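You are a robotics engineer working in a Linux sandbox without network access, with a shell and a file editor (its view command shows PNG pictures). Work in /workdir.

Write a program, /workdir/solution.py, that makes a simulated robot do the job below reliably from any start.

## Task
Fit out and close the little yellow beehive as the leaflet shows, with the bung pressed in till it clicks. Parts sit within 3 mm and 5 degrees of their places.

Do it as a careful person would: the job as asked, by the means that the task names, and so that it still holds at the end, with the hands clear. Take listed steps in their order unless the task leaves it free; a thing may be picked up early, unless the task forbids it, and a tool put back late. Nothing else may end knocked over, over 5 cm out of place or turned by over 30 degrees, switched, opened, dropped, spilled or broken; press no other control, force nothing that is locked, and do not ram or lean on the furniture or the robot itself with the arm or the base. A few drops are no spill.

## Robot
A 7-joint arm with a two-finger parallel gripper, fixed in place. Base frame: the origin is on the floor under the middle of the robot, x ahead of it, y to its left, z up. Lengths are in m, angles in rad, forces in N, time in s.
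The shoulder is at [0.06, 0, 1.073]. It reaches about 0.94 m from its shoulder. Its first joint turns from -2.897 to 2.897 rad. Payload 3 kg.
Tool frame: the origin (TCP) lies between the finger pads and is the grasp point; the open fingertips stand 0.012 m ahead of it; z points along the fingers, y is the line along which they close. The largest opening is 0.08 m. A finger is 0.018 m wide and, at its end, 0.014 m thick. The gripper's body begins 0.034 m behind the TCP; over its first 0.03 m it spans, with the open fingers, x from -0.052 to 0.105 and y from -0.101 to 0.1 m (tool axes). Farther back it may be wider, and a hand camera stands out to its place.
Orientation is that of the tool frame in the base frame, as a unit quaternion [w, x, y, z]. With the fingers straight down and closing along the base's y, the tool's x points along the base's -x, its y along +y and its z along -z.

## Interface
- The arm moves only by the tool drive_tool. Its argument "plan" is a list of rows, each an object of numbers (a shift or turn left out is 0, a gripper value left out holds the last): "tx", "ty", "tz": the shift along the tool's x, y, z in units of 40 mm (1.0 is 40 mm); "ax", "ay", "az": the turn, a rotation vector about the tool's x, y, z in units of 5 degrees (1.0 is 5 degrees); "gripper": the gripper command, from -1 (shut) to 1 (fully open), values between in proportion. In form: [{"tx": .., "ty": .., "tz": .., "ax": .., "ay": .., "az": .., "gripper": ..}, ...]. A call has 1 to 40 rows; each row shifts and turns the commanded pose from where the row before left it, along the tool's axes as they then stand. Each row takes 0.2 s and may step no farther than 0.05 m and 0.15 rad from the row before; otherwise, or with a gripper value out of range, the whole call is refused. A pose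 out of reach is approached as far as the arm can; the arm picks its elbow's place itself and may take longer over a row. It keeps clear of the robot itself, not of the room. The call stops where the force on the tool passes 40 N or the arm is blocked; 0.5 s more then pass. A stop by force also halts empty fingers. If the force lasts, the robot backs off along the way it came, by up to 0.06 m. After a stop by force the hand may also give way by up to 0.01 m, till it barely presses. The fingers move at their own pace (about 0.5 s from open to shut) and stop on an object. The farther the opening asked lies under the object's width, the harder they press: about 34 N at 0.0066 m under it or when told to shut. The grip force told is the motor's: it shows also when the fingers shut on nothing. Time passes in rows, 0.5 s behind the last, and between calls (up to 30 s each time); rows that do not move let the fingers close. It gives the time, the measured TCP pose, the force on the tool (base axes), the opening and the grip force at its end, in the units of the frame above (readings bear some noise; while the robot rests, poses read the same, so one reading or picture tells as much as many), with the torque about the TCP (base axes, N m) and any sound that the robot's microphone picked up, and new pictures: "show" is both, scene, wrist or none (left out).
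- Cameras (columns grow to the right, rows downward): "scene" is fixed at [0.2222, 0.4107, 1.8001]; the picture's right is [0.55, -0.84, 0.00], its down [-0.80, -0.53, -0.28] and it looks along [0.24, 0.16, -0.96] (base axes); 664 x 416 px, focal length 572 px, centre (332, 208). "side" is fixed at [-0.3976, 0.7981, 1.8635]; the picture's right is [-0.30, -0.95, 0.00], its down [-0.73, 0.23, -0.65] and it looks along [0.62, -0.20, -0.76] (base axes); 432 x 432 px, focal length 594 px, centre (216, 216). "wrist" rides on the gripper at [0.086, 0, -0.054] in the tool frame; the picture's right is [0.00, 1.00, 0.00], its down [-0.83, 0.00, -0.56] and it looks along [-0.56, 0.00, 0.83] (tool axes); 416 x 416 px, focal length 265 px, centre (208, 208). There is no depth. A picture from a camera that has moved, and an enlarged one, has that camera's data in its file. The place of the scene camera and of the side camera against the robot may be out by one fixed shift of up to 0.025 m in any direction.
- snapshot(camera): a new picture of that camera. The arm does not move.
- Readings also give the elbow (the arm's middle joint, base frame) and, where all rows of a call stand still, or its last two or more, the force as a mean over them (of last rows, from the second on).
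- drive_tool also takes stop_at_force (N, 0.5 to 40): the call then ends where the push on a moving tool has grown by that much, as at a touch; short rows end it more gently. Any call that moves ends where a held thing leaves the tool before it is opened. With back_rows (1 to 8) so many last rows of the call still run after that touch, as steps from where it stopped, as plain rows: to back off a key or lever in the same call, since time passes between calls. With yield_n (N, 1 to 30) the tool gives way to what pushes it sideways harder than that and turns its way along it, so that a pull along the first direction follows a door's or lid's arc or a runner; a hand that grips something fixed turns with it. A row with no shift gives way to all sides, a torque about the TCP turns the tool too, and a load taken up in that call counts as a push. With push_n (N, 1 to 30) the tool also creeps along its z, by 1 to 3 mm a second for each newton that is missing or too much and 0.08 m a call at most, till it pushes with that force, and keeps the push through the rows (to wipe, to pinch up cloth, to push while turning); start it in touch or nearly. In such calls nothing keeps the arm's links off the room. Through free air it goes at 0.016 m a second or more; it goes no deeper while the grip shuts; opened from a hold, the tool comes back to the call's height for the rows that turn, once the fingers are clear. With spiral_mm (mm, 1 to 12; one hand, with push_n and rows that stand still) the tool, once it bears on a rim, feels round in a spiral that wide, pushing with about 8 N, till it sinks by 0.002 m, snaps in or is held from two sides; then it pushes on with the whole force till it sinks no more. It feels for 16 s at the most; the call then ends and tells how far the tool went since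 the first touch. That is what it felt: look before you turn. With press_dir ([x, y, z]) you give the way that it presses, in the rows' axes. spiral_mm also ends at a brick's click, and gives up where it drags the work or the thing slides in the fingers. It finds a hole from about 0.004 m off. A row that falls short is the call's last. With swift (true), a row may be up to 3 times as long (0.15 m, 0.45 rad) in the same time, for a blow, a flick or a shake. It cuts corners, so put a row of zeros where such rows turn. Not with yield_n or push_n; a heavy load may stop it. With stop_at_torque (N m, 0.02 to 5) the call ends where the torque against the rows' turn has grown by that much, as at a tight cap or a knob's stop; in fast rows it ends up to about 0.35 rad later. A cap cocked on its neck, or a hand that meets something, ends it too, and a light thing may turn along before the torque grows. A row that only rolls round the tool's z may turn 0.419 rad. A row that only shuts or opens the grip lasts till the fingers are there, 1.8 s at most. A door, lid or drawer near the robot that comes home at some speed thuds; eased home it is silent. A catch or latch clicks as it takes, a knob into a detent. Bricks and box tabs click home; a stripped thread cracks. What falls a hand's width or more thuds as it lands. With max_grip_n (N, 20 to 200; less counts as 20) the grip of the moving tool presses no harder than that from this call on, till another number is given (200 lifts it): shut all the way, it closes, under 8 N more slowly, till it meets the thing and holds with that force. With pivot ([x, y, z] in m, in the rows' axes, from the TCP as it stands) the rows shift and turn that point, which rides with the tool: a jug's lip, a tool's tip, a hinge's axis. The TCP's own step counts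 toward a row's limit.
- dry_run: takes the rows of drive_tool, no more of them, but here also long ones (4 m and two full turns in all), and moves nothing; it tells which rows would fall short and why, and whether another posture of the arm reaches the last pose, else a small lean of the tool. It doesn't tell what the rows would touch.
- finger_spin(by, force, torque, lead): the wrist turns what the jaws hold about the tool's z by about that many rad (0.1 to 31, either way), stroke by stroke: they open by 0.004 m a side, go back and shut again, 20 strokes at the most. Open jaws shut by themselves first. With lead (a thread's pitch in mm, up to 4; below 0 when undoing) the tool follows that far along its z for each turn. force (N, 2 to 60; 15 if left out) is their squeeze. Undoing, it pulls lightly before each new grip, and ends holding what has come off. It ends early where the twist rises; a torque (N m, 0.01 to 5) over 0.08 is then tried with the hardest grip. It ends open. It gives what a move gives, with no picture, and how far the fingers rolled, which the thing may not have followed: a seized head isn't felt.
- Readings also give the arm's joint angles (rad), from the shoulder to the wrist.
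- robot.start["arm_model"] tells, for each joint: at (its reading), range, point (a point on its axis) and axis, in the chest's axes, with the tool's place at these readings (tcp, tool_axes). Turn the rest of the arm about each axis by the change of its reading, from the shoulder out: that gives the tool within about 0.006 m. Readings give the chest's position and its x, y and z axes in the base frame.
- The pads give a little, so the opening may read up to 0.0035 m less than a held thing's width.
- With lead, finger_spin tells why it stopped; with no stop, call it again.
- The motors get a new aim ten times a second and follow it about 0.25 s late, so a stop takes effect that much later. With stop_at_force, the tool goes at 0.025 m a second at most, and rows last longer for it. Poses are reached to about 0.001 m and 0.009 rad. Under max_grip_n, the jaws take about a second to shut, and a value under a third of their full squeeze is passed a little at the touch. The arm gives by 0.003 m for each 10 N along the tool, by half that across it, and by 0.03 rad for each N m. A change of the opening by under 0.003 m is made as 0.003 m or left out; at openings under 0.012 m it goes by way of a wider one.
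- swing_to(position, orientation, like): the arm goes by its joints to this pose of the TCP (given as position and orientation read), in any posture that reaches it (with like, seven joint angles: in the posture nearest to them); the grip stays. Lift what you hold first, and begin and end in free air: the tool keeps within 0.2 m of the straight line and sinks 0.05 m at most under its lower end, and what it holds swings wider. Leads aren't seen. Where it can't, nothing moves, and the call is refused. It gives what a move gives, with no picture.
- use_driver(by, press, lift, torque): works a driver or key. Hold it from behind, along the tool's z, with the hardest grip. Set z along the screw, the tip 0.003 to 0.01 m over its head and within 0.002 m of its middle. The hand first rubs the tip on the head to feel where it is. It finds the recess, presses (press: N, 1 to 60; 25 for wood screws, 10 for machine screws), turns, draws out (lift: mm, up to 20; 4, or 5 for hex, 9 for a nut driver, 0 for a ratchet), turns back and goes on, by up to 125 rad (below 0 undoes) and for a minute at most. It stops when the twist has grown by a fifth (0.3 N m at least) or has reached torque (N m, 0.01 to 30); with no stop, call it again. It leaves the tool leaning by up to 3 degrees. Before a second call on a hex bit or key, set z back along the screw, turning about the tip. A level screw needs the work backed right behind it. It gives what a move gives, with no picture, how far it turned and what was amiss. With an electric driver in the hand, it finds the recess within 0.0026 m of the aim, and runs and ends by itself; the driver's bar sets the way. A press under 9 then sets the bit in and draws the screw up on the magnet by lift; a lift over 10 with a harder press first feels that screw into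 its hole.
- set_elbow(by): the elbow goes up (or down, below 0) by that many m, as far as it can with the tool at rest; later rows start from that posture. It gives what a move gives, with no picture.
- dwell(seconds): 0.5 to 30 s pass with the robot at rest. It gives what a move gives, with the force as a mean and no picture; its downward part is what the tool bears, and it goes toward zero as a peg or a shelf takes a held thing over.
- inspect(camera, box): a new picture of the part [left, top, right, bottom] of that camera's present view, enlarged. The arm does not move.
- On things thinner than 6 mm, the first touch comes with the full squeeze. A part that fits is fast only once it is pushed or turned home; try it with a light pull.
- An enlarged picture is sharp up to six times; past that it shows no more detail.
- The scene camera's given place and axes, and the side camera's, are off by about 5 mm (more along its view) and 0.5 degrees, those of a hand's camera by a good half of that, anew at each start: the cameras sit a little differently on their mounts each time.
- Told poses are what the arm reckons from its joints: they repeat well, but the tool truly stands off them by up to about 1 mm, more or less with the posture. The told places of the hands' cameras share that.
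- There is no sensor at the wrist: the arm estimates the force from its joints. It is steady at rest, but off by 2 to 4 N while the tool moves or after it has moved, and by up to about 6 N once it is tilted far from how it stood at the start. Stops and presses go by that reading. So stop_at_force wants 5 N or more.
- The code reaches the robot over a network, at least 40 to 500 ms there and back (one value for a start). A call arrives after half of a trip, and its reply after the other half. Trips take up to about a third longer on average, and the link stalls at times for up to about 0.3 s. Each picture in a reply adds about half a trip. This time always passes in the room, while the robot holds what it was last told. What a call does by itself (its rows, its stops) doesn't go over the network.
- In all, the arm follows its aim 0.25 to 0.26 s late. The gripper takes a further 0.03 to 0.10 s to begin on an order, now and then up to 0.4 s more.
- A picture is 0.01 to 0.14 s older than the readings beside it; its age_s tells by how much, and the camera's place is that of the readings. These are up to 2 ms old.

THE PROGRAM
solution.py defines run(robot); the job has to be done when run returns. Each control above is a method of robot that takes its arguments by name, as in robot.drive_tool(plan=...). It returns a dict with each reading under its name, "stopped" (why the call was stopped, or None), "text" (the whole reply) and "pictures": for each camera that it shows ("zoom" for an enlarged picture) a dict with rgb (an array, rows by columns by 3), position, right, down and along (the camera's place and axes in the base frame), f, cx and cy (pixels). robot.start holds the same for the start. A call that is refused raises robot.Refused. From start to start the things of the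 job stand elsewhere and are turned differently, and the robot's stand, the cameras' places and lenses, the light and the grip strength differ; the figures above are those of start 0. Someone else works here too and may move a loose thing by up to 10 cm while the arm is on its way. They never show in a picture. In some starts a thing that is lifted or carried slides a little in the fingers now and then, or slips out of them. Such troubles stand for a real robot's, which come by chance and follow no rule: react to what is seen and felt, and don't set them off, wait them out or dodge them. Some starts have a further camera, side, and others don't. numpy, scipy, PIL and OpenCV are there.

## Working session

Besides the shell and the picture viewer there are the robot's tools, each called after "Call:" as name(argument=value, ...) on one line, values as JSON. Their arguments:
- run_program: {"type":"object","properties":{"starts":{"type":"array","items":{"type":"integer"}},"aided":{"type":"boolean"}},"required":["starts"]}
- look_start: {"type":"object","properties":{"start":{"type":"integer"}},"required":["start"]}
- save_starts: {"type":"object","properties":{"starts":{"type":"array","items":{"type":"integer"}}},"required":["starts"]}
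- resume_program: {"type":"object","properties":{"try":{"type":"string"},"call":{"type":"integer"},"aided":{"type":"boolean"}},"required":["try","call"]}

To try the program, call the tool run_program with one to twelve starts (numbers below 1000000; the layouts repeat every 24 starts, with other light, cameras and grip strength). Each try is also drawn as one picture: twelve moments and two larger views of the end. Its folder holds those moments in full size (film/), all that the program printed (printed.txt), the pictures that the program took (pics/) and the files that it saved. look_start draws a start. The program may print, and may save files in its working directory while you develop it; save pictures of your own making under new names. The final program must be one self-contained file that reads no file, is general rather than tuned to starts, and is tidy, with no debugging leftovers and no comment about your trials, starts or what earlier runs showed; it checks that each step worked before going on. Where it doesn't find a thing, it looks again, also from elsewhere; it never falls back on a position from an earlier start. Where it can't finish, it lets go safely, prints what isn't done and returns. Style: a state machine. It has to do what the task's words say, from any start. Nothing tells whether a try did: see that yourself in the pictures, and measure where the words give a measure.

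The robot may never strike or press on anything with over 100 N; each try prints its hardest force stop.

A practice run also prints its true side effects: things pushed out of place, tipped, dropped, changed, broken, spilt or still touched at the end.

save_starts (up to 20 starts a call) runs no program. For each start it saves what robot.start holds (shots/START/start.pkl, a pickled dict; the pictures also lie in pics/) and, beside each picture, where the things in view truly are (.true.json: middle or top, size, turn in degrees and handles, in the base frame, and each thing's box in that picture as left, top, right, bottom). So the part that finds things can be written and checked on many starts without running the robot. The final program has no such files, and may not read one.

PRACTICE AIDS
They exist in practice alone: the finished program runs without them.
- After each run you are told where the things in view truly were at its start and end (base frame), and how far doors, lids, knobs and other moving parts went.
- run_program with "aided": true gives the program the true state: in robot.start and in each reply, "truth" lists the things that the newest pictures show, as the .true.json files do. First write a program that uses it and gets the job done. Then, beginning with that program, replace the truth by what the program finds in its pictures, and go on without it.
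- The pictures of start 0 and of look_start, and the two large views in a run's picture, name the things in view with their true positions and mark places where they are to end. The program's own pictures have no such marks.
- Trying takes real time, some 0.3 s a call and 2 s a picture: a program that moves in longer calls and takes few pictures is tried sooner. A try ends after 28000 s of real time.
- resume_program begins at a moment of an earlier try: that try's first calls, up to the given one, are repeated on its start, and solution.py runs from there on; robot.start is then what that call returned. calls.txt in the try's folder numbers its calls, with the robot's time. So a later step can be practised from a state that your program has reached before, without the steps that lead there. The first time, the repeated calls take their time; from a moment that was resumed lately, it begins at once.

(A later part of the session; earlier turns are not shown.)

```bash
cd /workdir/src && cat 00_header* 10_geometry* 20_shapes*
```

```text
"""Fit out and close the little yellow beehive."""

import itertools
from collections import Counter
from contextlib import contextmanager
from dataclasses import dataclass, replace
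from enum import Enum
from functools import lru_cache

import cv2
import numpy as np
from scipy import fft, ndimage
from scipy.optimize import least_squares
from scipy.spatial import ConvexHull
from scipy.spatial.transform import Rotation

MM = 1e-3
DEG = np.pi / 180


# ----------------------------------------------------------------------------
# Poses (4 x 4 matrices) and boxes ([low corner, high corner])
# ----------------------------------------------------------------------------

def first(pair):
    return pair[0]


def second(pair):
    return pair[1]


def pose(rotation=None, position=(0, 0, 0)):
    T = np.eye(4)
    if rotation is not None:
        T[:3, :3] = rotation
    T[:3, 3] = position
    return T


def shift(x=0.0, y=0.0, z=0.0):
    return pose(None, (x, y, z))


def turn(x=0.0, y=0.0, z=0.0):
    return pose(Rotation.from_rotvec([x, y, z]).as_matrix())


def upright(position, yaw):
    return shift(*position) @ turn(z=yaw)


def inverse(T):
    return np.linalg.inv(T)


def apply(T, points):
    return np.asarray(points) @ T[:3, :3].T + T[:3, 3]


def yaw_of(T):
    return np.arctan2(T[1, 0], T[0, 0])


def lean_of(T):
    return np.arccos(np.clip(T[2, 2], -1, 1))


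def unit(vector):
    return vector / np.linalg.norm(vector)


def rotvec(R):
    return Rotation.from_matrix(R).as_rotvec()


def wrap(angle, period=2 * np.pi):
    return (angle + period / 2) % period - period / 2


def at_mm(*place):
    return shift(*np.array(place) * MM)


def nudged(T, axes, change):
    """T after a shift and a turn (six numbers) along and about the frame `axes`."""
    return axes @ shift(*change[:3]) @ turn(*change[3:]) @ inverse(axes) @ T


def offset(T, reference):
    """Shift and turn (six numbers) of T in the frame `reference`."""
    relative = inverse(reference) @ T
    return np.r_[relative[:3, 3], rotvec(relative[:3, :3])]


def angle_between(A, B):
    return np.linalg.norm(offset(A, B)[3:])


def between(A, B, share):
    """The pose that share of the way from A to B."""
    rotation = turn(*share * rotvec(A[:3, :3].T @ B[:3, :3]))[:3, :3]
    return pose(A[:3, :3] @ rotation, A[:3, 3] + share * (B[:3, 3] - A[:3, 3]))


def raised(T, by):
    return shift(z=by) @ T


def plumb(T):
    """The frame T turned about its y till its z points as straight down as it can; as it is if its y is steep."""
    across = T[:3, 1]
    down = unit(across[2] * across - [0, 0, 1]) if abs(across[2]) < 0.7 else T[:3, 2]
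    return pose(np.c_[np.cross(across, down), across, down], T[:3, 3])


def boxes_mm(*spans):
    """Boxes from rows of (x0, x1, y0, y1, z0, z1) in mm."""
    spans = np.sort(np.array(spans, float).reshape(-1, 3, 2), axis=2)
    return spans.transpose(0, 2, 1) * MM


def entering(starts, rays, boxes):
    """After how many of its lengths each ray meets the first of the boxes (infinite if it meets none)."""
    rays = np.where(np.abs(rays) < 1e-9, 1e-9, rays)[..., None, :]
    low = (boxes[:, 0] + 2e-5 - starts[..., None, :]) / rays
    high = (boxes[:, 1] - 2e-5 - starts[..., None, :]) / rays
    enter, leave = np.minimum(low, high).max(-1), np.maximum(low, high).min(-1)
    return np.where((enter < leave) & (leave > 0), enter, np.inf).min(-1)


def cast(starts, rays, solids):
    """The same for a list of (pose, boxes)."""
    return np.min([entering(apply(inverse(T), starts), rays @ T[:3, :3], boxes) for T, boxes in solids], axis=0)


def hidden(points, eye, boxes):
    """Which points have one of the boxes between them and the eye."""
    return entering(points, eye - points, boxes) < 1


def lowest(T, boxes):
    middles, halves = apply(T, boxes.mean(1)), (boxes[:, 1] - boxes[:, 0]) / 2
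    return (middles[:, 2] - halves @ np.abs(T[2, :3])).min()


class Obstacles:
    """A list of (pose, boxes), laid out for measuring the room that is left beside them."""

    def __init__(self, solids):
        self.axes = np.concatenate([np.tile(T[:3, :3].T, (len(boxes), 1, 1)) for T, boxes in solids])
        self.middles = np.concatenate([apply(T, boxes.mean(1)) for T, boxes in solids])
        self.halves = np.concatenate([boxes[:, 1] - boxes[:, 0] for _, boxes in solids]) / 2

    def clearance(self, T, boxes):
        """The least distance of boxes at T from them, by separating axes (below 0: they overlap)."""
        theirs, middles = self.axes @ T[:3, :3], (self.middles - T[:3, 3]) @ T[:3, :3]
        ours = np.broadcast_to(np.eye(3), theirs.shape)
        axes = np.hstack([ours, theirs, np.cross(ours[:, :, None], theirs[:, None]).reshape(-1, 9, 3)])
        length = np.linalg.norm(axes, axis=2, keepdims=True)
        axes = np.where(length > 1e-3, axes / np.maximum(length, 1e-3), (1, 0, 0))
        apart = (np.abs(axes @ boxes.mean(1).T - axes @ middles[..., None])
                 - np.abs(axes) @ (boxes[:, 1] - boxes[:, 0]).T / 2
                 - np.abs(axes @ theirs.transpose(0, 2, 1)) @ self.halves[..., None])
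        return apart.max(1).min()

    def distance(self, points):
        """The least distance of the points from them."""
        local = (points - self.middles[:, None]) @ self.axes.transpose(0, 2, 1)
        return np.linalg.norm(np.maximum(np.abs(local) - self.halves[:, None], 0), axis=2).min()


def distance(points, T, boxes):
    """Distance of each point from a set of boxes."""
    local = apply(inverse(T), points)[:, None]
    outside = np.maximum(np.maximum(boxes[None, :, 0] - local, local - boxes[None, :, 1]), 0)
    return np.linalg.norm(outside, axis=2).min(1)


# ----------------------------------------------------------------------------
# The kit. Each shape has its origin under its middle, z up; measures are in mm.
# ----------------------------------------------------------------------------

class Shape:
    """A body made of boxes, with points along its edges and the coloured face it is found by.

    rings: round edges as (radius, height). face: a level face as (colour, height, outline),
    the outline being a radius or a list of (x0, x1, y0, y1). hull: its boxes for collisions.
    blind: boxes that hide edges and have none. symmetry: how often it looks alike in a full turn.
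    reversible: whether it looks alike upside down.
    """

    def __init__(self, spans, face=None, rings=(), hull=None, blind=(), step=3.0, least=1, symmetry=2, reversible=False):
        self.boxes = boxes_mm(*spans, *blind)
        self.hull = self.boxes if hull is None else boxes_mm(*hull)
        self.face, self.symmetry, self.reversible = face, symmetry, reversible
        self.low, self.high = self.hull[:, 0].min(0), self.hull[:, 1].max(0)
        self.middle = (self.low + self.high) / 2
        self.radius = np.linalg.norm(self.high - self.low) / 2
        edges = list(self._box_edges(boxes_mm(*spans), step * MM, least))
        for radius, height in rings:
            angle = np.arange(0, 2 * np.pi, step / 2 / radius)
            c, s, zero = np.cos(angle), np.sin(angle), np.zeros_like(angle)
            level = np.c_[zero, zero, zero + (1 if height == max(h for _, h in rings) else -1)]
            edges.append((np.c_[radius * c, radius * s, zero + height] * MM, np.c_[-s, c, zero],
                          np.stack([level, np.c_[c, s, zero]], axis=1)))
        self.points, self.tangents, self.faces = (np.concatenate(part) for part in zip(*edges))

    def corners(self, T, margin=0.0):
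        return apply(T, list(itertools.product(*zip(self.low - margin, self.high + margin))))

    def alike(self, T):
        """The poses in which it looks as it does at T."""
        ways_up = [T, T @ shift(z=self.high[2]) @ turn(x=np.pi)] if self.reversible else [T]
        return [P @ turn(z=2 * np.pi * k / self.symmetry) for P in ways_up for k in range(self.symmetry)]

    def skin(self):
        """Points spread over its hull, each with its outward normal scaled by the area that it stands for."""
        points, areas, axes = [], [], np.eye(3)
        for box, along, side in itertools.product(self.hull, range(3), (0, 1)):
            size = box[1] - box[0]
            counts = np.where(axes[along], 1, np.ceil(size * 5 / self.radius)).astype(int)
            shares = (np.indices(counts).reshape(3, -1).T + 0.5) / counts
            shares[:, along] = side
            points.append(box[0] + shares * size)
            areas.append(np.tile((2 * side - 1) * axes[along] * size.prod() / size[along] / len(shares), (len(shares), 1)))
        points, areas = np.vstack(points), np.vstack(areas)
        outside = distance(points + MM * np.sign(areas), np.eye(4), self.hull) > 0
        return points[outside], areas[outside]

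    def _box_edges(self, boxes, step, least):
        """Points along the outer edges of the boxes, with their directions and the normals of their two faces."""
        axes = np.eye(3)
        for box, along, i, j in itertools.product(boxes, range(3), (0, 1), (0, 1)):
            u, v = (along + 1) % 3, (along + 2) % 3
            count = max(least, int((box[1, along] - box[0, along]) / step))
            share = np.outer((np.arange(count) + 0.5) / count, axes[along]) + i * axes[u] + j * axes[v]
            points = box[0] + share * (box[1] - box[0])
            filled = 0
            for du, dv in itertools.product((-5e-5, 5e-5), repeat=2):
                probe = (points + du * axes[u] + dv * axes[v])[:, None]
                filled += ((probe > self.boxes[:, 0]) & (probe < self.boxes[:, 1])).all(2).any(1)
            keep = filled == 1
            faces = [(2 * i - 1) * axes[u], (2 * j - 1) * axes[v]]
            yield points[keep], np.tile(axes[along], (keep.sum(), 1)), np.tile(faces, (keep.sum(), 1, 1))


def nearest_turn(poses, T):
    return min(poses, key=lambda P: angle_between(P, T))


def strayed(shape, A, B):
    """How far the shape's corners move from one pose to the other."""
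    return np.linalg.norm(shape.corners(A) - shape.corners(B), axis=1).max()


NOTCH_X = (-80, -46, -12, 22)       # frame notches along the hive
SLOT_X = 46                         # excluder slot
CRADLE = (-30, -73)                 # the entrance block's place on the landing board
RACK_X = (-70.5, -23.5, 23.5, 70.5)  # frame notches along the frame holder


def notched_walls(half_length, floor, notches, half_width):
    """The two long walls of the hive or the frame holder, with notches for the frames' lugs."""
    cuts = sorted(x + side * half_width for x in notches for side in (-1, 1))
    ends = [-half_length] + cuts + [half_length]
    spans = []
    for s in (-1, 1):
        spans.append((-half_length, half_length, s * 56, s * 60, floor, 100))
        for k, (a, b) in enumerate(zip(ends, ends[1:])):
            spans.append((a, b, s * 48.2, s * 56, floor, 91 if k % 2 else 100))
    return spans


def hive_shape():
    walls = notched_walls(109, 10, NOTCH_X, 8.8)
    spans = [span for span in walls if not (span[0] > 0 and span[1] == 109)]
    x = CRADLE[0]
    for s in (-1, 1):
        spans += [(NOTCH_X[-1] + 8.8, SLOT_X - 3.2, s * 48.2, s * 56, 10, 100),
                  (SLOT_X - 3.2, SLOT_X + 3.2, s * 52, s * 56, 10, 100),
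                  (SLOT_X + 3.2, 109, s * 48.2, s * 56, 10, 100),
                  (s * 97.3, s * 109, -48.2, 48.2, 10, 100),
                  (x + s * 26.2, x + s * 32.4, -89.6, -60, 10, 16)]
    spans += [(-109, 109, -60, 60, 0, 10), (x - 45, x + 45, -96, -60, 0, 10),
              (x - 26.2, x + 26.2, -89.6, -86, 10, 13)]
    rim = [(-109, 109, 48, 60), (-109, 109, -60, -48), (-109, -97, -60, 60), (97, 109, -60, 60)]
    return Shape(spans, ("yellow", 100, rim),
                 hull=[(*wall, 0, 100) for wall in rim] + [(x - 45, x + 45, -96, -60, 0, 16), (-97, 97, -48, 48, 0, 10)],
                 symmetry=1)


def rack_shape(filled):
    """The frame holder with the top bars of the frames that hang at these places."""
    walls = [(-90, 90, 48, 60), (-90, 90, -60, -48)]
    bars = [(x - 8, x + 8, -55, 55) for x in filled]
    spans = notched_walls(90, 8, [x for x in RACK_X if x not in filled], 8.8) + [(-90, 90, -60, 60, 0, 8)]
    return Shape(spans + [(*bar, 91, 99) for bar in bars], ("pale", 100, walls + bars),
                 hull=[(*wall, 0, 100) for wall in walls] + [(-90, 90, -48, 48, 0, 8)],
                 blind=[(x - 6, x + 6, -44, 44, 15, 92) for x in filled])


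HIVE = hive_shape()
EMPTY_STAND = Shape([(-24, 24, -60, 60, 0, 22)], ("pale", 22, [(-24, 24, -60, 60)]))
FULL_STAND = Shape([(-24, 24, -60, 60, 0, 22)], ("white", 93, [(-2, 2, -51, 51)]), hull=[(-24, 24, -60, 60, 0, 22)],
                   blind=[(-6, 6, -52, 52, 22, 93)])
EXCLUDER = Shape([(-2.25, 2.25, -50.8, 50.8, 0, 88)], ("white", 88, [(-2, 2, -51, 51)]), step=5.0, least=14, reversible=True)
FEEDER = Shape([(-18.4, 18.4, -43.1, 43.1, 0, 3), (-17, 17, -5.95, 5.95, 3, 88),
                *[(s * 18.4, s * 20.3, -43.6, 43.6, 0, 66.3) for s in (-1, 1)],
                *[(-18.9, 18.9, s * 43.1, s * 45, 0, 66.3) for s in (-1, 1)]],
               ("blue", 55, [(-21, 21, -45, 45)]), hull=[(-21, 21, -45.5, 45.5, 0, 67), (-18, 18, -6, 6, 67, 88)])
FRAME = Shape([(-8.1, 8.1, -54.9, 54.9, 76, 83.9), (-5.9, 5.9, -43.8, 43.8, 0, 76)], ("pale", 84, [(-8, 8, -55, 55)]), least=14)
BLOCK = Shape([(-24.6, -7.2, -11.6, 11.6, 0, 22), (7.2, 24.6, -11.6, 11.6, 0, 22), (-7.2, 7.2, -11.6, 11.6, 9, 22)],
              ("red", 18, [(-25, 25, -12, 12)]), hull=[(-25, 25, -12, 12, 0, 22)], step=1.5)
BOARD = Shape([(-109, 109, -60, 60, 0, 6), (-55.8, -42.4, -56, 56, 6, 20), (42.4, 55.8, -56, 56, 6, 20)],
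              ("pale", 6, [(-109, 109, -60, 60)]), rings=[(13.5, 6.05)])
BUNG = Shape([], ("tan", 17, 18.5), rings=[(18.6, 17), (18.8, 6.3), (13.2, 0)], symmetry=24,
             hull=[(-18.5, 18.5, -9, 9, 0, 17.5), (-9, 9, -18.5, 18.5, 0, 17.5)],
             blind=[(-17, 17, -7, 7, 6.4, 16.9), (-7, 7, -17, 17, 6.4, 16.9), (-13, 13, -13, 13, 6.4, 16.9),
                    (-9, 9, -9, 9, 0.1, 6.4)])
ROOF = Shape([(-120.2, 120.2, -70.5, 70.5, 0, 36.5), (-49.2, 49.2, -9.8, 9.8, 36.5, 57)],
             ("white", 36, [(-120, 120, -71, 71)]), hull=[(-120.5, 120.5, -71.5, 71.5, 0, 37), (-50, 50, -10, 10, 37, 57)])
TABLE = Shape([(-3000, 3000, -3000, 3000, -100, 0)], step=1000)
LEAFLET = Shape([(-210, 210, 0, 1, 0, 297)], step=6.0, symmetry=1)
LEAFLET_LEAN = turn(x=-27 * DEG)
```

Call:
run_program(starts=[112,113,114,115])

```text
start 112: the program ran to its end; ended at 1032 s after 522 calls; force stops 0; side effects: none; picture: runs/051_start112/film.png
truly, at the start (base frame, m): comb frame middle [0.465, 0.532, 0.797], turned -48.0 degrees; comb frame middle [0.496, 0.497, 0.797], turned -48.0 degrees; comb frame middle [0.528, 0.462, 0.797], turned -48.0 degrees; comb frame middle [0.559, 0.427, 0.797], turned -48.0 degrees; queen excluder middle [0.37, 0.393, 0.789], turned -51.0 degrees; bee feeder middle [0.468, 0.32, 0.784], turned -48.0 degrees; entrance block middle [0.575, 0.339, 0.751], turned -94.0 degrees; crown board middle [0.171, 0.811, 0.75], turned -49.0 degrees; hive roof middle [0.044, 0.715, 0.768], turned -44.0 degrees; feed hole bung middle [0.204, 0.478, 0.749], turned 110.0 degrees; excluder holder middle [0.371, 0.391, 0.751], turned -51.0 degrees
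truly, at the end (base frame, m): comb frame middle [0.257, 0.655, 0.797], turned -45.0 degrees; comb frame middle [0.281, 0.631, 0.797], turned -45.0 degrees; comb frame middle [0.305, 0.607, 0.797], turned -45.0 degrees; comb frame middle [0.33, 0.583, 0.797], turned -45.0 degrees; queen excluder middle [0.347, 0.566, 0.794], turned -45.0 degrees; bee feeder middle [0.365, 0.547, 0.794], turned -45.0 degrees; entrance block middle [0.241, 0.568, 0.761], turned 135.0 degrees; crown board middle [0.315, 0.599, 0.85], turned -45.0 degrees; hive roof middle [0.314, 0.599, 0.858], turned -45.0 degrees; feed hole bung middle [0.315, 0.599, 0.849], turned 110.0 degrees; mating hive body middle [0.301, 0.585, 0.79], turned -45.0 degrees; excluder holder middle [0.37, 0.392, 0.751], turned -51.0 degrees; frame holder middle [0.512, 0.48, 0.79], turned -48.0 degrees; beehive leaflet middle [0.477, 0.777, 0.873], turned -46.0 degrees

start 113: the program ran to its end; ended at 1539 s after 794 calls; force stops 0; side effects: none; picture: runs/051_start113/film.png
truly, at the start (base frame, m): comb frame middle [0.558, 0.453, 0.797], turned -45.0 degrees; comb frame middle [0.591, 0.42, 0.797], turned -45.0 degrees; comb frame middle [0.625, 0.386, 0.797], turned -45.0 degrees; comb frame middle [0.658, 0.353, 0.797], turned -45.0 degrees; queen excluder middle [0.411, 0.315, 0.789], turned -49.0 degrees; bee feeder middle [0.549, 0.277, 0.784], turned 64.0 degrees; entrance block middle [0.482, 0.222, 0.751], turned -140.0 degrees; crown board middle [0.244, 0.76, 0.75], turned -45.0 degrees; hive roof middle [0.074, 0.697, 0.768], turned -52.0 degrees; feed hole bung middle [0.695, 0.465, 0.749], turned -12.0 degrees; excluder holder middle [0.412, 0.314, 0.751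], turned -49.0 degrees; mating hive body middle [0.373, 0.514, 0.79], turned -45.0 degrees; frame holder middle [0.608, 0.403, 0.79], turned -45.0 degrees
truly, at the end (base frame, m): comb frame middle [0.328, 0.584, 0.797], turned -45.0 degrees; comb frame middle [0.352, 0.56, 0.797], turned -45.0 degrees; comb frame middle [0.377, 0.536, 0.797], turned -45.0 degrees; comb frame middle [0.4, 0.511, 0.797], turned -45.0 degrees; queen excluder middle [0.419, 0.495, 0.794], turned -45.0 degrees; bee feeder middle [0.437, 0.475, 0.794], turned 135.0 degrees; entrance block middle [0.312, 0.497, 0.761], turned -45.0 degrees; crown board middle [0.385, 0.527, 0.85], turned -45.0 degrees; hive roof middle [0.385, 0.528, 0.858], turned -45.0 degrees; mating hive body middle [0.372, 0.514, 0.79], turned -45.0 degrees; excluder holder middle [0.412, 0.314, 0.751], turned -49.0 degrees; beehive leaflet middle [0.554, 0.696, 0.873], turned -45.0 degrees; frame holder middle [0.609, 0.402, 0.79], turned -45.0 degrees

start 114: the program ran to its end; ended at 846 s after 449 calls; force stops 0; side effects: none; picture: runs/051_start114/film.png
truly, at the start (base frame, m): comb frame middle [0.273, 0.57, 0.797], turned 136.0 degrees; comb frame middle [0.239, 0.602, 0.797], turned 136.0 degrees; comb frame middle [0.205, 0.635, 0.797], turned 136.0 degrees; comb frame middle [0.171, 0.667, 0.797], turned 136.0 degrees; queen excluder middle [0.376, 0.695, 0.789], turned 122.0 degrees; bee feeder middle [0.242, 0.778, 0.784], turned 19.0 degrees; entrance block middle [0.135, 0.731, 0.751], turned -57.0 degrees; crown board middle [0.576, 0.135, 0.75], turned 135.0 degrees; hive roof middle [0.705, 0.344, 0.768], turned 136.0 degrees; feed hole bung middle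 [0.358, 0.813, 0.749], turned -103.0 degrees; beehive leaflet middle [0.247, 0.335, 0.873], turned 135.0 degrees; frame holder middle [0.222, 0.619, 0.79], turned 136.0 degrees
truly, at the end (base frame, m): comb frame middle [0.485, 0.441, 0.797], turned 135.0 degrees; comb frame middle [0.46, 0.465, 0.797], turned 135.0 degrees; comb frame middle [0.436, 0.49, 0.797], turned 135.0 degrees; comb frame middle [0.412, 0.513, 0.797], turned 135.0 degrees; queen excluder middle [0.395, 0.531, 0.794], turned 135.0 degrees; bee feeder middle [0.376, 0.55, 0.794], turned -45.0 degrees; entrance block middle [0.5, 0.527, 0.761], turned 135.0 degrees; crown board middle [0.427, 0.498, 0.85], turned 135.0 degrees; hive roof middle [0.705, 0.344, 0.768], turned 136.0 degrees; feed hole bung middle [0.358, 0.813, 0.749], turned -103.0 degrees; excluder holder middle [0.375, 0.696, 0.751], turned 122.0 degrees; frame holder middle [0.221, 0.62, 0.79], turned 136.0 degrees
Not done: bung, crown board, roof

start 115: the program ran to its end; ended at 1002 s after 505 calls; force stops 0; side effects: none; picture: runs/051_start115/film.png
truly, at the start (base frame, m): comb frame middle [0.56, 0.283, 0.797], turned -44.0 degrees; comb frame middle [0.594, 0.25, 0.797], turned -44.0 degrees; comb frame middle [0.628, 0.218, 0.797], turned -44.0 degrees; comb frame middle [0.662, 0.185, 0.797], turned -44.0 degrees; queen excluder middle [0.46, 0.149, 0.789], turned -43.0 degrees; bee feeder middle [0.533, 0.097, 0.784], turned -23.0 degrees; entrance block middle [0.785, 0.324, 0.751], turned -8.0 degrees; crown board middle [0.279, 0.583, 0.75], turned -45.0 degrees; hive roof middle [0.116, 0.504, 0.768], turned -51.0 degrees; feed hole bung middle [0.641, 0.03,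 0.749], turned -46.0 degrees; grooved post middle [0.076, 0.801, 0.81], turned 45.0 degrees; gauze panel middle [-0.072, 0.737, 0.794], turned 45.0 degrees; mating hive body middle [0.408, 0.337, 0.79], turned -45.0 degrees
truly, at the end (base frame, m): comb frame middle [0.364, 0.407, 0.797], turned -45.0 degrees; comb frame middle [0.388, 0.383, 0.797], turned -45.0 degrees; comb frame middle [0.412, 0.359, 0.797], turned -45.0 degrees; comb frame middle [0.436, 0.334, 0.797], turned -45.0 degrees; queen excluder middle [0.452, 0.318, 0.794], turned -45.0 degrees; bee feeder middle [0.472, 0.299, 0.794], turned -45.0 degrees; entrance block middle [0.347, 0.32, 0.761], turned -45.0 degrees; crown board middle [0.42, 0.351, 0.85], turned -45.0 degrees; hive roof middle [0.421, 0.351, 0.858], turned -45.0 degrees; feed hole bung middle [0.42, 0.351, 0.849], turned -46.0 degrees; beehive leaflet middle [0.585, 0.531, 0.873], turned -43.0 degrees; mating hive body middle [0.408, 0.338, 0.79], turned -45.0 degrees; frame holder middle [0.611, 0.234, 0.79], turned -44.0 degrees; excluder holder middle [0.459, 0.149, 0.751], turned -42.0 degrees
```

```bash
cd /workdir/dev && python ev.py 051 | cut -c1-260; ls ../runs/051_start114; tail -60 ../runs/051_start114/log.txt | cut -c1-220
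```

```text
051_start112 523  OFFSEAT!@443 HELD1@499
051_start113 795  CLEARING!@395 HELD1@460 INSERT FAILED@476 INSERT FAILED@494 INSERT FAILED@512 INSERT FAILED@527 INSERT FAILED@545 INSERT FAILED@563 INSERT FAILED@581 REVIEW bung 0@611 HELD1@632 OFFSEAT!@717 HELD1@772
051_start114 450  REVIEW entrance block@338 INSERT FAILED@369 INSERT FAILED@383 PRINT@449
051_start115 506  REVIEW excluder holder@114 HELD1@486
calls.txt
film
film.png
log.txt
pics
printed.txt
rec00.pkl
rec01.pkl
rec02.pkl
solution.py
[360] follow hive body 0.964 [-0.2  0.1 -0.3  0.1 -0.   0.1] seen 0.444
[362]    STOP stopped in row 2: the force on the tool changed by as much as was asked; the commanded pose now lies on the row's line, as far along as the tool got [0.5054, 0.5371, 0.7911] [-0.3, -0.1, 0.9]
[366] mouth True [-0.1  0.5  8.3  0.1 -0.1  0.1]
[367]    STOP stopped in row 4: the force on the tool changed by as much as was asked; the commanded pose now lies on the row's line, as far along as the tool got [0.5074, 0.5361, 0.7822] [0.8, 0.8, 0.5]
[367] down False [-0.1  0.4  5.5  0.1 -0.1  0.1] [0.8 0.8 0.5]
[369] held 0.000 [ 0.4  0.  -0.6 -0.2 -0.   0.1]
[369] INSERT FAILED 5.509
[369] == RETRY entrance block
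[371] == INSERT entrance block
[374] held 0.866 [ 0.7  0.1 -0.4 -0.4 -0.1  0.1]
[374] follow hive body 0.924 [-0.2  0.6 -0.1  0.1 -0.  -0.1] seen 0.434
[380] mouth True [ 0.7  0.3  8.4 -0.  -0.4  0.1]
[381]    STOP stopped in row 4: the force on the tool changed by as much as was asked; the commanded pose now lies on the row's line, as far along as the tool got [0.5072, 0.5364, 0.7823] [0.7, 0.8, 2.6]
[381] down False [ 0.8  0.   5.8 -0.  -0.4  0.1] [0.7 0.8 2.6]
[383] held 0.000 [ 0.7  0.1 -0.4 -0.4 -0.1  0.1]
[383] INSERT FAILED 5.778
[383] == RETRY entrance block
[385] == INSERT entrance block
[388] held 0.878 [ 0.7  0.1 -0.6 -0.4 -0.2  0.1]
[388] follow hive body 0.944 [ 0.1  0.   0.   0.1 -0.  -0. ] seen 0.434
[397] mouth True [-0.4  0.9  7.8  0.1 -0.1  0. ]
[398]    STOP stopped in row 7: the force on the tool changed by as much as was asked; the commanded pose now lies on the row's line, as far along as the tool got [0.5079, 0.535, 0.777] [-1.0, 0.6, 1.5]
[398] down False [-0.9  0.3  0.8  0.2 -0.   0. ] [-1.   0.6  1.5]
[398] == RELEASE entrance block
[400] == CHECK entrance block
[400] travel 35 [162. 162. 170.]
[403] follow hive body 0.961 [-0.1  0.1  0.3 -0.1  0.   0. ] seen 0.744
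[403] CHECK entrance block 0.969 [-0.7  0.   0.  -0.   0.  -0.4] rival 0.967 [-0.8 -0.3  0.3 -0.8  0.  -0.2]
[403] == GLANCE crown board
[409] STATE [('table', None, [[-0.71063, -0.70357, 0.0, 0.42751], [0.70357, -0.71063, 0.0, 0.49939], [0.0, 0.0, 1.0, 0.73978]]), ('hive body', 'table', [[-0.70978, -0.70443, 0.00121, 0.42763], [0.70442, -0.70978, -0.0028
[409] == CHOOSE crown board
[409] plan 0.739 [-49.   -0.8  20.1] tilt 8 entry [-0.  0.  0. -0.  0.  0.] drop 0.000
[409] == LOCATE crown board
[409] travel 39 [375. 170. 170.]
[413] follow crown board 0.956 [-0.8 -0.5  0.2  0.   0.   0. ] seen 0.975
[413] == GRASP crown board
[415] follow crown board 0.980 [ 0.2  0.2  0.1  0.  -0.  -0. ] seen 0.582
[425] at grasp [ 0.38  0.08  0.31 -0.14 -0.11 -0.16] [1.2 0.4 0.5]
[426] shut 13.700 [ 0.36  0.08  0.41 -0.14 -0.11 -0.16] [1.2 0.1 0.6]
[427] == CARRY crown board
[427] travel 46 [ 52. 142. 149.]
[430] == INSERT crown board
[432] held 0.901 [-0.6  0.2 -0.4  0.1  0.5 -0.1]
[432] adjust hive body 0.958 [ 0.7 -0.   0.2  0.1  0.   0.1]
[438] mouth True [0.2 0.2 3.7 0.3 0.2 0.1]
[439]    STOP stopped in row 5: the force on the tool changed by as much as was asked; the commanded pose now lies on the row's line, as far along as the tool got [0.463, 0.464, 0.86] [-0.4, 2.5, 1.5]
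[439] down False [-0.4 -0.3 -0.3  0.3  0.1  0.1] [-0.4  2.5  1.5]
[439] == RELEASE crown board
[441] == CHECK crown board
[441] travel 29 [230. 230. 316.]
[443] adjust hive body 0.762 [-0.2 -0.5 -0.1 -0.   0.  -0.1]
[443] CHECK crown board 0.975 [ 0.2  0.3 -0.2 -0.1  0.   0.5] rival 0.975 [ 0.4  0.3 -0.4 -0.2 -0.   0.5]
[443] == GLANCE bung
[449] STATE [('table', None, [[-0.71063, -0.70357, 0.0, 0.42751], [0.70357, -0.71063, 0.0, 0.49939], [0.0, 0.0, 1.0, 0.73978]]), ('hive body', 'table', [[-0.70883, -0.70538, 0.00118, 0.4276], [0.70538, -0.70883, -0.00218
[449] == CHOOSE bung
[449] == MAKE_ROOM bung
[449] == GIVE_UP bung
[449] PRINT Not done: bung, crown board, roof
[449] == FINISH bung
[449] cpu 188.055
```

View /workdir/runs/051_start114/film.png

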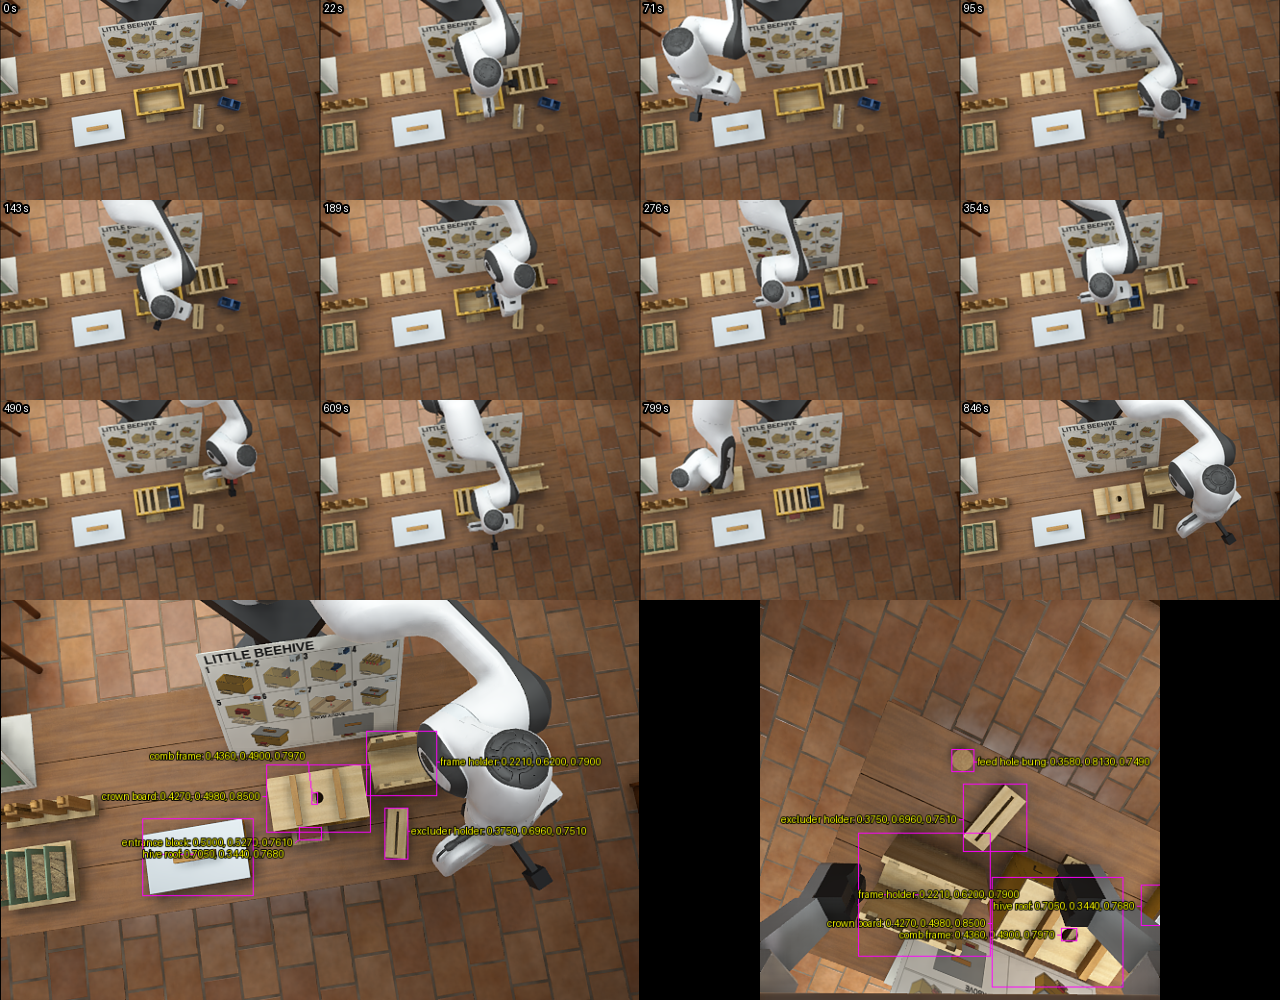

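```bash
cd /workdir/src && cat 60_steps* 
```

```text
# ----------------------------------------------------------------------------
# The leaflet's steps, and how each part is held for its step
# ----------------------------------------------------------------------------

@dataclass
class Grip:
    tool: np.ndarray    # the tool's pose in the part's frame
    entry: np.ndarray   # the same before the fingers close: in closing they may draw a light part over and turn it
    width: float
    wide: float         # the opening with which they come down
    cost: float
    play: float = 3.5 * MM  # how much wider than the part they open to let it go

    @property
    def loose(self):
        return max(self.width + self.play, 13 * MM)

    def holds(self, opening):
        """Whether the shut fingers stand as far apart as they should on the part, which may have stayed askew."""
        askew = 20 * MM * np.sin(angle_between(self.entry, self.tool))
        return max(self.width - 4.5 * MM, 2 * MM) < opening < self.width + askew + 2.5 * MM


def grips(spots, heading, width, depths, tilt, asides=(0,), skews=(0,), handicap=0.0):
    """Ways to pinch a part from its top, in mm and degrees; the first spot and depth and that tilt are best.

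    spots: places on its top. heading: the camera's side. depths: how far down the fingertips reach.
    asides, skews: how far off centre and how far turned the fingers may come down.
    """
    options = []
    for (i, place), (j, depth), lean in itertools.product(enumerate(spots), enumerate(depths), range(-24, 51, 4)):
        T = hand_pose(np.array(place) * MM, heading * DEG, lean * DEG) @ shift(z=-FINGER_TIP / 2)
        T = raised(T, (place[2] - depth) * MM - lowest(T, fingers(0)[:1]))
        for aside, skew in itertools.product(asides, skews):
            entry = nudged(T, at_mm(*place), [0, 0, 0, 0, 0, skew * DEG]) @ shift(y=aside * MM)
            wide = ((width + 26 * np.sin(abs(skew) * DEG)) / np.cos(skew * DEG) + 2 * abs(aside) + 12) * MM
            cost = handicap + 0.15 * i + 0.6 * j + ((lean - tilt) / 25) ** 2 + abs(aside) / 8 + abs(skew) / 20
            if wide < WIDE_OPEN + 5 * MM:
                options.append(Grip(T, entry, width * MM, min(wide, WIDE_OPEN), cost))
    return options


def pinches(spots, axis, width, play=3.5):
    """Ways to pinch a part that has fallen over: closing along this axis of it, at the spots (mm), from all round."""
    options, axes = [], np.eye(3)
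    for place, angle, side, back in itertools.product(spots, np.arange(0, 360, 12) * DEG, (1, -1), (0, 4, 8)):
        across, ahead = side * axes[axis], apply(turn(*axes[axis] * angle), axes[axis - 1])
        T = pose(np.c_[np.cross(across, ahead), across, ahead], (np.array(place) - back * ahead) * MM)
        options.append(Grip(T, T, width * MM, (width + 12) * MM, 1.5 + back / 8, play * MM))
    return options


@dataclass(eq=False)
class Step:
    """Putting a part on a seat. Places and heights are in mm from the seat."""
    part: Thing
    base: Thing                     # what it goes on or in
    seat: np.ndarray                # its pose there
    grips: list
    halts: tuple = ((0, 0, 20),)    # places from which to look on the way in
    mouths: tuple = (10,)           # heights at which it is steadied before it goes straight on down
    slack: float = 8                # held up higher than this, it has missed its seat
    drops: tuple = (0,)             # heights from which it may be let go where the fingers have no room lower down
    leans: tuple = (0,)             # the degrees by which it may lean when it is let go
    cant: float = 0                 # the degrees by which it has to lean toward the front till then
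    snug: bool = False              # whether it counts as seated only once it has been felt or heard to go home
    tolerance: float = 3.5          # seen farther from its seat than this, it is set right; most seats guide it home
    aside: bool = False             # whether it only moves the part about, to make room or to take it better
    over: "Step" = None             # the step that seats a part over which this one has to go
    again: bool = False             # whether the part is already there, but may have been dragged off its seat

    @property
    def goal(self):
        """The part's pose on its seat; if it goes over another part, it shares its play with that."""
        goal = self.base.pose @ self.seat
        if self.over is None or self.over.part.holder is not self.base:
            return goal
        under, seat = self.over.part, self.over.goal
        return nudged(goal, seat, offset(nearest_turn(under.shape.alike(under.pose), seat), seat) * [0.4, 0.4, 0, 0, 0, 0.5])


def leaflet_steps(bench):
    """The steps in the leaflet's order."""
    hive, board = bench.hive, bench.board
    excluder_grips = grips([(0, 0, 88)], 90, 4, (20, 12), 12) + pinches([(0, 0, 79), (0, 38, 79)], 0, 4)
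    feeder_grips = grips([(0, 0, 88)], 0, 12, (19, 12), 8)
    frame_grips = grips([(0, 0, 84)], 90, 16, (17, 12, 6), 10) + pinches([(0, 0, 80), (0, 24, 80), (0, 38, 80)], 0, 16)
    block_grips = grips([(0, -y, 22) for y in (2, 4, 6, 8, 10)], 90, 50, (13, 9), 20, (0, -11, 11))
    board_grips = grips([(x, y, 20) for y in (0, -20, -40) for x in (49, -49)], 90, 14, (13,), 4, (0, -12, 12))
    bung_grips = grips([(0, 0, 17.5)], 0, 37, (9.5,), 0, (0, -9, 9, -18, 18))
    roof_grips = grips([(0, 0, 57)], 0, 20, (19,), 8, (0, -12, 12))
    board_step = Step(board, hive, at_mm(0, 0, 100), board_grips, [(0, 0, 20)], [4], 4.5, tolerance=2.3)
    board_again = replace(board_step, tolerance=1.7, again=True)
    return [
        Step(bench.excluder, hive, at_mm(SLOT_X, 0, 10), excluder_grips, [(6, 0, 104)], [94]),
        Step(bench.feeder, hive, at_mm(73, 0, 10), feeder_grips, [(0, 0, 104)], [94, 3], tolerance=1.6),
        *[Step(frame, hive, at_mm(x, 0, 15), frame_grips, [(0, 0, 100), (0, 0, 20)], [11], 5, (0, 8, 14))
          for frame, x in zip(bench.frames, NOTCH_X)],
        Step(bench.block, hive, at_mm(CRADLE[0], CRADLE[1] + 0.3, 10), block_grips, [(0, -4, 105)], [8], 2.2,
             cant=4, snug=True),
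        board_step,
        Step(bench.bung, board, at_mm(0, 0, 0), bung_grips, [(0, 0, 36), (0, 0, 18)], [8], 3.5, snug=True),
        board_again,
        Step(bench.roof, hive, at_mm(0, 0, 90), roof_grips, [(0, 0, 45)], [19, 3], 5,
             snug=True, tolerance=1.6, over=board_again),
    ]


def spare_grips(bench):
    """Further grips that serve only to move things about on the table."""
    across = grips([(-x, 0, 22) for x in (0, 8, 16)], 0, 24, (15,), 0, (0, -12, 12, -24, 24), (0, -20, 20, -40, 40))
    cornerwise = [grip for skew in (-8, 8, -16, 16, -24, 24) for grip in grips(
        [(0, 0, 22)], 90 + skew, 50 * np.cos(skew * DEG) + 23 * np.sin(abs(skew) * DEG), (15,), 20, handicap=abs(skew) / 20)]
    by_lug_or_foot = pinches([(0, 54, 80), (0, -54, 80)], 2, 8, 26) + pinches([(0, 0, 6), (0, 34, 6)], 0, 12)
    return {
        **dict.fromkeys(bench.frames, by_lug_or_foot),
        bench.block: across + cornerwise + pinches([(0, 0, 11), (0, 7, 5), (0, 7, 17)], 0, 50)
                     + pinches([(0, 0, 12), (15, 0, 11)], 1, 23) + pinches([(16, 0, 11)], 2, 22),
        bench.feeder: pinches([(0, 0, 79)], 1, 12) + pinches([(0, 34, 55), (0, 34, 12), (0, 0, 12)], 0, 41),
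        bench.bung: pinches([(0, 0, 11.5), (0, 0, 8.5)], 0, 37),
        bench.rack: grips([(0, 54, 100), (0, -54, 100)], 0, 12, (20,), 4),
        bench.stand: grips([(0, y, 22) for y in (0, 25)], 90, 48, (15,), 4),
    }


def likeliest(missed):
    """Where (mm) to try next for a seat, with about 1 mm of play, that has been missed at these places."""
    grid = np.array(list(itertools.product(np.arange(-8, 9) * 0.3, repeat=2)))
    fits = np.abs(grid[:, None] - np.vstack([grid, *missed])).max(2) < 1
    odds = np.exp(-(grid ** 2).sum(1)) * 0.25 ** fits[:, len(grid):].sum(1)
    return grid[(odds @ fits[:, :len(grid)]).argmax()]


@dataclass
class Plan:
    step: Step
    grip: Grip
    pick: np.ndarray    # the turn that makes the part lie the way round that the grip means
    place: np.ndarray   # its pose, so turned, against its seat when it is let go
    drop: float         # the same upward
    cost: float


EASY = 6.0      # a plan that costs no more than this needs no bettering
POSTURES = [np.eye(4), turn(x=np.pi / 2), turn(y=np.pi / 2), turn(x=np.pi)]     # upright, on a side, upside down


class Planner:
    def __init__(self, bench, steps):
        self.bench = bench
        self.setbacks = []      # poses of the tool from which taking a part has come to nothing
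        self.handles = spare_grips(bench)
        for step in steps:
            if not step.again:
                self.handles[step.part] = step.grips + self.handles.get(step.part, [])

    def picks(self, part, T, options):
        """(cost, grip, turn) for each of the grips with which the part can be taken at T, the best first."""
        bench, ways = self.bench, []
        obstacles, beside = bench.obstacles(part), Obstacles(bench.around(part))
        itself, bearing = Obstacles([(T, part.shape.hull)]), bench.arm.reach.bearing(T[:3, 3])
        for grip in options:
            tools = [(T @ spin @ grip.entry, spin) for spin in part.shape.alike(np.eye(4))]
            cost, tool, spin = min(((bench.strain(tool, grip.wide, obstacles, LIFT) + 0.2 * abs(wrap(yaw_of(tool) - bearing)),
                                     tool, spin) for tool, spin in tools), key=first)
            if np.isfinite(cost):
                cost += grip.cost + shortfall(itself.clearance(tool, HAND), 2 * MM, 8 * MM)
                cost += sum(1.5 * np.exp(-((offset(tool, P) / MM_DEG / 12) ** 2).sum()) for P in self.setbacks)
                if not np.allclose(grip.entry, grip.tool):
                    cost += shortfall(beside.clearance(tool @ inverse(grip.tool), part.shape.hull), 3 * MM, 10 * MM)
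                hand = np.vstack([HAND, fingers(grip.wide)])
                if np.isfinite(cost) and all(solids.clearance(backed(tool, by), hand) > 0
                                             for by in (0, 0.02, 0.05) for solids in (itself, obstacles)):
                    ways.append((cost, grip, spin))
        return sorted(ways, key=first)

    def seating(self, step, ways):
        """The best of the ways to take the part that also serves to seat it, or None."""
        bench, part, goal, best = self.bench, step.part, step.goal, None
        obstacles = bench.obstacles(part)
        for cost, grip, pick in ways:
            heading = yaw_of(part.pose @ pick @ grip.tool)
            spins = [pick] if part in bench.holders else part.shape.alike(np.eye(4))
            spins = [np.eye(4), turn(z=np.pi)] if step.aside and part.shape is BUNG else spins
            for drop, lean, spin in itertools.product(step.drops, step.leans, spins):
                total = cost + drop / 30 + abs(lean) / 12
                if best and total >= best.cost:
                    continue
                T = goal @ turn(x=step.cant * DEG) @ spin @ grip.tool @ turn(y=lean * DEG) @ inverse(grip.tool)
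                T = raised(T, lowest(goal, part.shape.hull) - lowest(T, part.shape.hull))
                tool = raised(T @ grip.tool, drop * MM)
                total += bench.strain(tool, grip.loose, obstacles, LIFT) + 0.2 * abs(wrap(yaw_of(tool) - heading))
                if total < (best.cost if best else np.inf):
                    best = Plan(step, grip, pick, inverse(goal) @ T, drop * MM, total)
        return best

    def free_places(self, part, T):
        """(room, pose) for the places on the table to which the part at T could be shifted."""
        bench, shape = self.bench, part.shape
        beside, core = Obstacles(bench.around(part)), (shape.corners(T) + apply(T, shape.middle)) / 2
        for x, y in itertools.product(np.arange(-0.6, 0.6, 0.025), repeat=2):
            way = shift(*bench.table.pose[:3, :2] @ (x, y))
            if bench.on_table(apply(way, core), 25 * MM):
                room = beside.clearance(way @ T, shape.hull)
                if room > 12 * MM:
                    yield room, way @ T

    def set_down(self, part, T, base=None, leans=(0,)):
        base = base or self.bench.table
        return Step(part, base, inverse(base.pose) @ T, self.handles[part], leans=leans, aside=True)

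    def rests(self, part, posture, places=None):
        """Steps that set the part down in this posture, turned all ways, on free parts of the table or at the places.

        A part that has to be turned over may be let go leaning, as long as it is sure to fall into the posture.
        """
        bench, shape = self.bench, part.shape
        if shape is FRAME and posture is POSTURES[0]:
            yield from self.hangings(part)
            return
        beside, rest = Obstacles(bench.around(part)), bench.table.pose @ raised(posture, -lowest(posture, shape.hull))
        size = np.ptp(shape.corners(posture), axis=0)
        most = 0.7 * np.arctan2(size[:2].min(), size[2]) / DEG
        if most < 12:
            return
        leans = sorted((lean for lean in np.arange(-45, 46, 7.5) if abs(lean) < most), key=abs)
        if abs(lean_of(part.pose) - lean_of(posture)) < 20 * DEG and places is None:
            leans = leans[:1]
        if places is None:
            places = [apply(T, shape.middle) for _, T in sorted(self.free_places(part, rest), key=lambda place: (
                0.1 * np.linalg.norm((place[1] - bench.hive.pose)[:3, 3]) - min(place[0], 0.07)))][::2][:45]
        for place, yaw in itertools.product(places, range(0, 180 if abs(posture[2, 2]) > 0.5 else 360, 45)):
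            T = nudged(rest, middle_axes(shape, rest), [0, 0, 0, 0, 0, yaw * DEG])
            T = shift(*(place - apply(T, shape.middle))[:2]) @ T
            if beside.clearance(T, shape.hull) > 12 * MM:
                yield self.set_down(part, T, leans=leans)

    def hangings(self, frame):
        """Steps that lay a frame's lugs on the walls of the holder or the hive, where it has room to swing down."""
        bench = self.bench
        beside = Obstacles(bench.around(frame))
        for base, x, side in itertools.product((bench.rack, bench.hive), (0, -12, 12, -24, 24, -36, 36, -48, 48, -60, 60),
                                               (1, -1)):
            lugs = base.pose @ at_mm(x, 0, 109)
            swing = [lugs @ turn(y=side * angle * DEG) @ at_mm(0, 0, -80) for angle in (-20, 0, 25, 50, 70, 90)]
            free = list(itertools.takewhile(lambda T: beside.clearance(T, FRAME.hull[1:]) > 2 * MM, swing))
            yield from (self.set_down(frame, T, base) for T in free[3:])

    def prospect(self, step, T):
        """The cost of the next move with the part at T: seating it or, if it lies over, turning it up on the spot."""
        part, lean = step.part, lean_of(T)
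        if lean < 20 * DEG:
            plans = [self.seating(step, self.picks(part, T, step.grips))]
        else:
            ways = self.picks(part, T, self.handles[part])[:30]
            plans = [self.seating(rest, ways) for posture in POSTURES if 20 * DEG < lean - lean_of(posture) < 110 * DEG
                     for rest in self.rests(part, posture, [apply(T, part.shape.middle)])]
        return min((plan.cost for plan in plans if plan), default=np.inf)

    def staging(self, step, limit):
        """A plan under this cost that sets the part down as upright as can be, and where it can be taken better."""
        part, lean, best = step.part, lean_of(step.part.pose), None
        ways = self.picks(part, part.pose, self.handles[part])[:60]
        for posture in POSTURES:
            gain = lean - lean_of(posture)
            for rest in self.rests(part, posture) if ways and -30 * DEG < gain < 125 * DEG else ():
                move = self.seating(rest, ways)
                if move and move.cost < limit:
                    after = 0 if rest.base is not self.bench.table else self.prospect(step, rest.goal)
                    cost = max(move.cost, min(after, EASY + 2) if gain > 60 * DEG else after)
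                    if cost < limit:
                        best, limit = move, cost
                        if limit < max(ways[0][0] + 2, 3 if lean < 20 * DEG else EASY):
                            break
            if best:
                break
        return best

    def plan(self, step):
        """A plan for the step, or else one that makes the step possible or easier; None if there is neither."""
        part = step.part
        best = self.seating(step, self.picks(part, part.pose, step.grips))
        if step.aside or part.shape is EXCLUDER or best and (best.cost < EASY or part.shape is FRAME):
            return best
        return self.staging(step, best.cost - 2 if best else np.inf) or best

    def pusher(self, part, direction, length):
        """(cost, first pose, last pose) of the shut fingers for pushing the part that far; None if they have no room."""
        bench, solid, options = self.bench, (part.pose, part.shape.hull), []
        obstacles, itself = bench.obstacles(part), Obstacles([solid])
        middle, heights = apply(part.pose, part.shape.middle), part.shape.corners(part.pose)[:, 2]
        bearing, hand = np.arctan2(direction[1], direction[0]), np.vstack([HAND, fingers(0)])
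        for height, aside in itertools.product(np.linspace(heights.max() - 7 * MM, heights.min() + 7 * MM, 8),
                                               np.arange(-12, 13, 3) * MM):
            behind = apply(upright((*middle[:2], height), bearing), (-0.2, aside, 0))
            spot = behind + direction * (cast(behind, direction, [solid]) - 14 * MM).clip(0, 1)
            for heading, tilt in itertools.product(np.arange(4) * np.pi / 2, np.array([0, 16, -16, 32]) * DEG):
                tool = hand_pose(spot, bearing + heading, tilt) @ shift(z=-FINGER_TIP / 2)
                if 0 < itself.clearance(shift(*-8 * MM * direction) @ tool, hand) < 20 * MM:
                    way = [shift(*direction * s) @ tool for s in (-8 * MM, length / 2, length + 3 * MM)]
                    if all(obstacles.clearance(backed(T, by), hand) > MM for T in way for by in (0, 0.03)):
                        cost = max(bench.strain(T, 0, obstacles, LIFT) for T in way)
                        options.append((cost + abs(aside) / 0.01 + (height - heights.min()) / 0.05, way[0], way[-1]))
        return min((option for option in options if np.isfinite(option[0])), key=first, default=None)

    def shove(self, part):
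        """(first pose, last pose of the fingers, the part's new pose) for pushing it to where it can be taken; or None.

        On its way the part may brush along its neighbours.
        """
        bench, shape, T = self.bench, part.shape, part.pose
        beside = Obstacles(bench.around(part))
        least = min(beside.clearance(T, shape.hull), 3 * MM) - 2.5 * MM
        along = min((T[:3, axis] for axis in np.argsort(shape.low - shape.high)[:2]), key=lambda v: round(abs(v[2]), 1))
        swings = np.array([0, 180, 90, -90, 45, -45, 135, -135]) * DEG
        directions = [apply(turn(z=swing), unit(along * [1, 1, 0])) for swing in swings]
        for length in np.arange(0.02, 0.11, 0.01):
            directions = [d for d in directions if beside.clearance(shift(*d * length) @ T, shape.hull) > least - length / 5
                          and bench.on_table(apply(T, shape.middle)[None] + d * length, 10 * MM)]
            for direction in directions:
                nearly = shift(*direction * (length - 5 * MM)) @ T
                if any(cost < EASY for cost, _, _ in self.picks(part, nearly, self.handles[part])):
                    way = self.pusher(part, direction, length)
                    if way:
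                        return *way[1:], shift(*direction * length) @ T
        return None

    def parking(self, thing):
        """Steps that set a thing aside: on the table, the nearest first, and last on the crown board's battens."""
        bench, board = self.bench, self.bench.board
        places = sorted((T for _, T in self.free_places(thing, thing.pose)),
                        key=lambda T: np.linalg.norm((T - thing.pose)[:3, 3]))
        steps = [self.set_down(thing, T) for T in places[1:60]]
        if thing is bench.rack and board.holder is bench.table and board.pose is not None:
            steps.append(self.set_down(thing, pose(thing.pose[:3, :3], apply(board.pose, (0, 0, BOARD.high[2]))), board))
        return steps

    @contextmanager
    def supposing(self, thing, T):
        """For the time being, take a thing on the table to be at T or, with None, gone."""
        home, thing.place = thing.place, None if T is None else inverse(self.bench.table.pose) @ T
        yield
        thing.place = home

    def clearing(self, step):
        """A step that moves a neighbour out of this step's way, or None."""
        bench, part = self.bench, step.part
        neighbours = [thing for thing in bench.loose if thing.holder is bench.table and thing is not part.root
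                      and thing.pose is not None and lean_of(thing.pose) < 5 * DEG]
        for thing in sorted(neighbours, key=lambda t: distance(part.pose[None, :3, 3], t.pose, t.shape.hull)[0])[:2]:
            with self.supposing(thing, None):
                ideal = self.plan(step)
                options = [grip for _, grip, _ in self.picks(part, part.pose, self.handles[part])]
            ways = self.picks(thing, thing.pose, self.handles[thing]) if ideal else []
            for aside in self.parking(thing) if ways else ():
                limit = max(ideal.cost + 2, EASY)
                with self.supposing(thing, aside.goal):
                    plan = any(cost < limit for cost, _, _ in self.picks(part, part.pose, options)) and self.plan(step)
                if plan and plan.cost < limit and self.seating(aside, ways):
                    return aside
        return None
```

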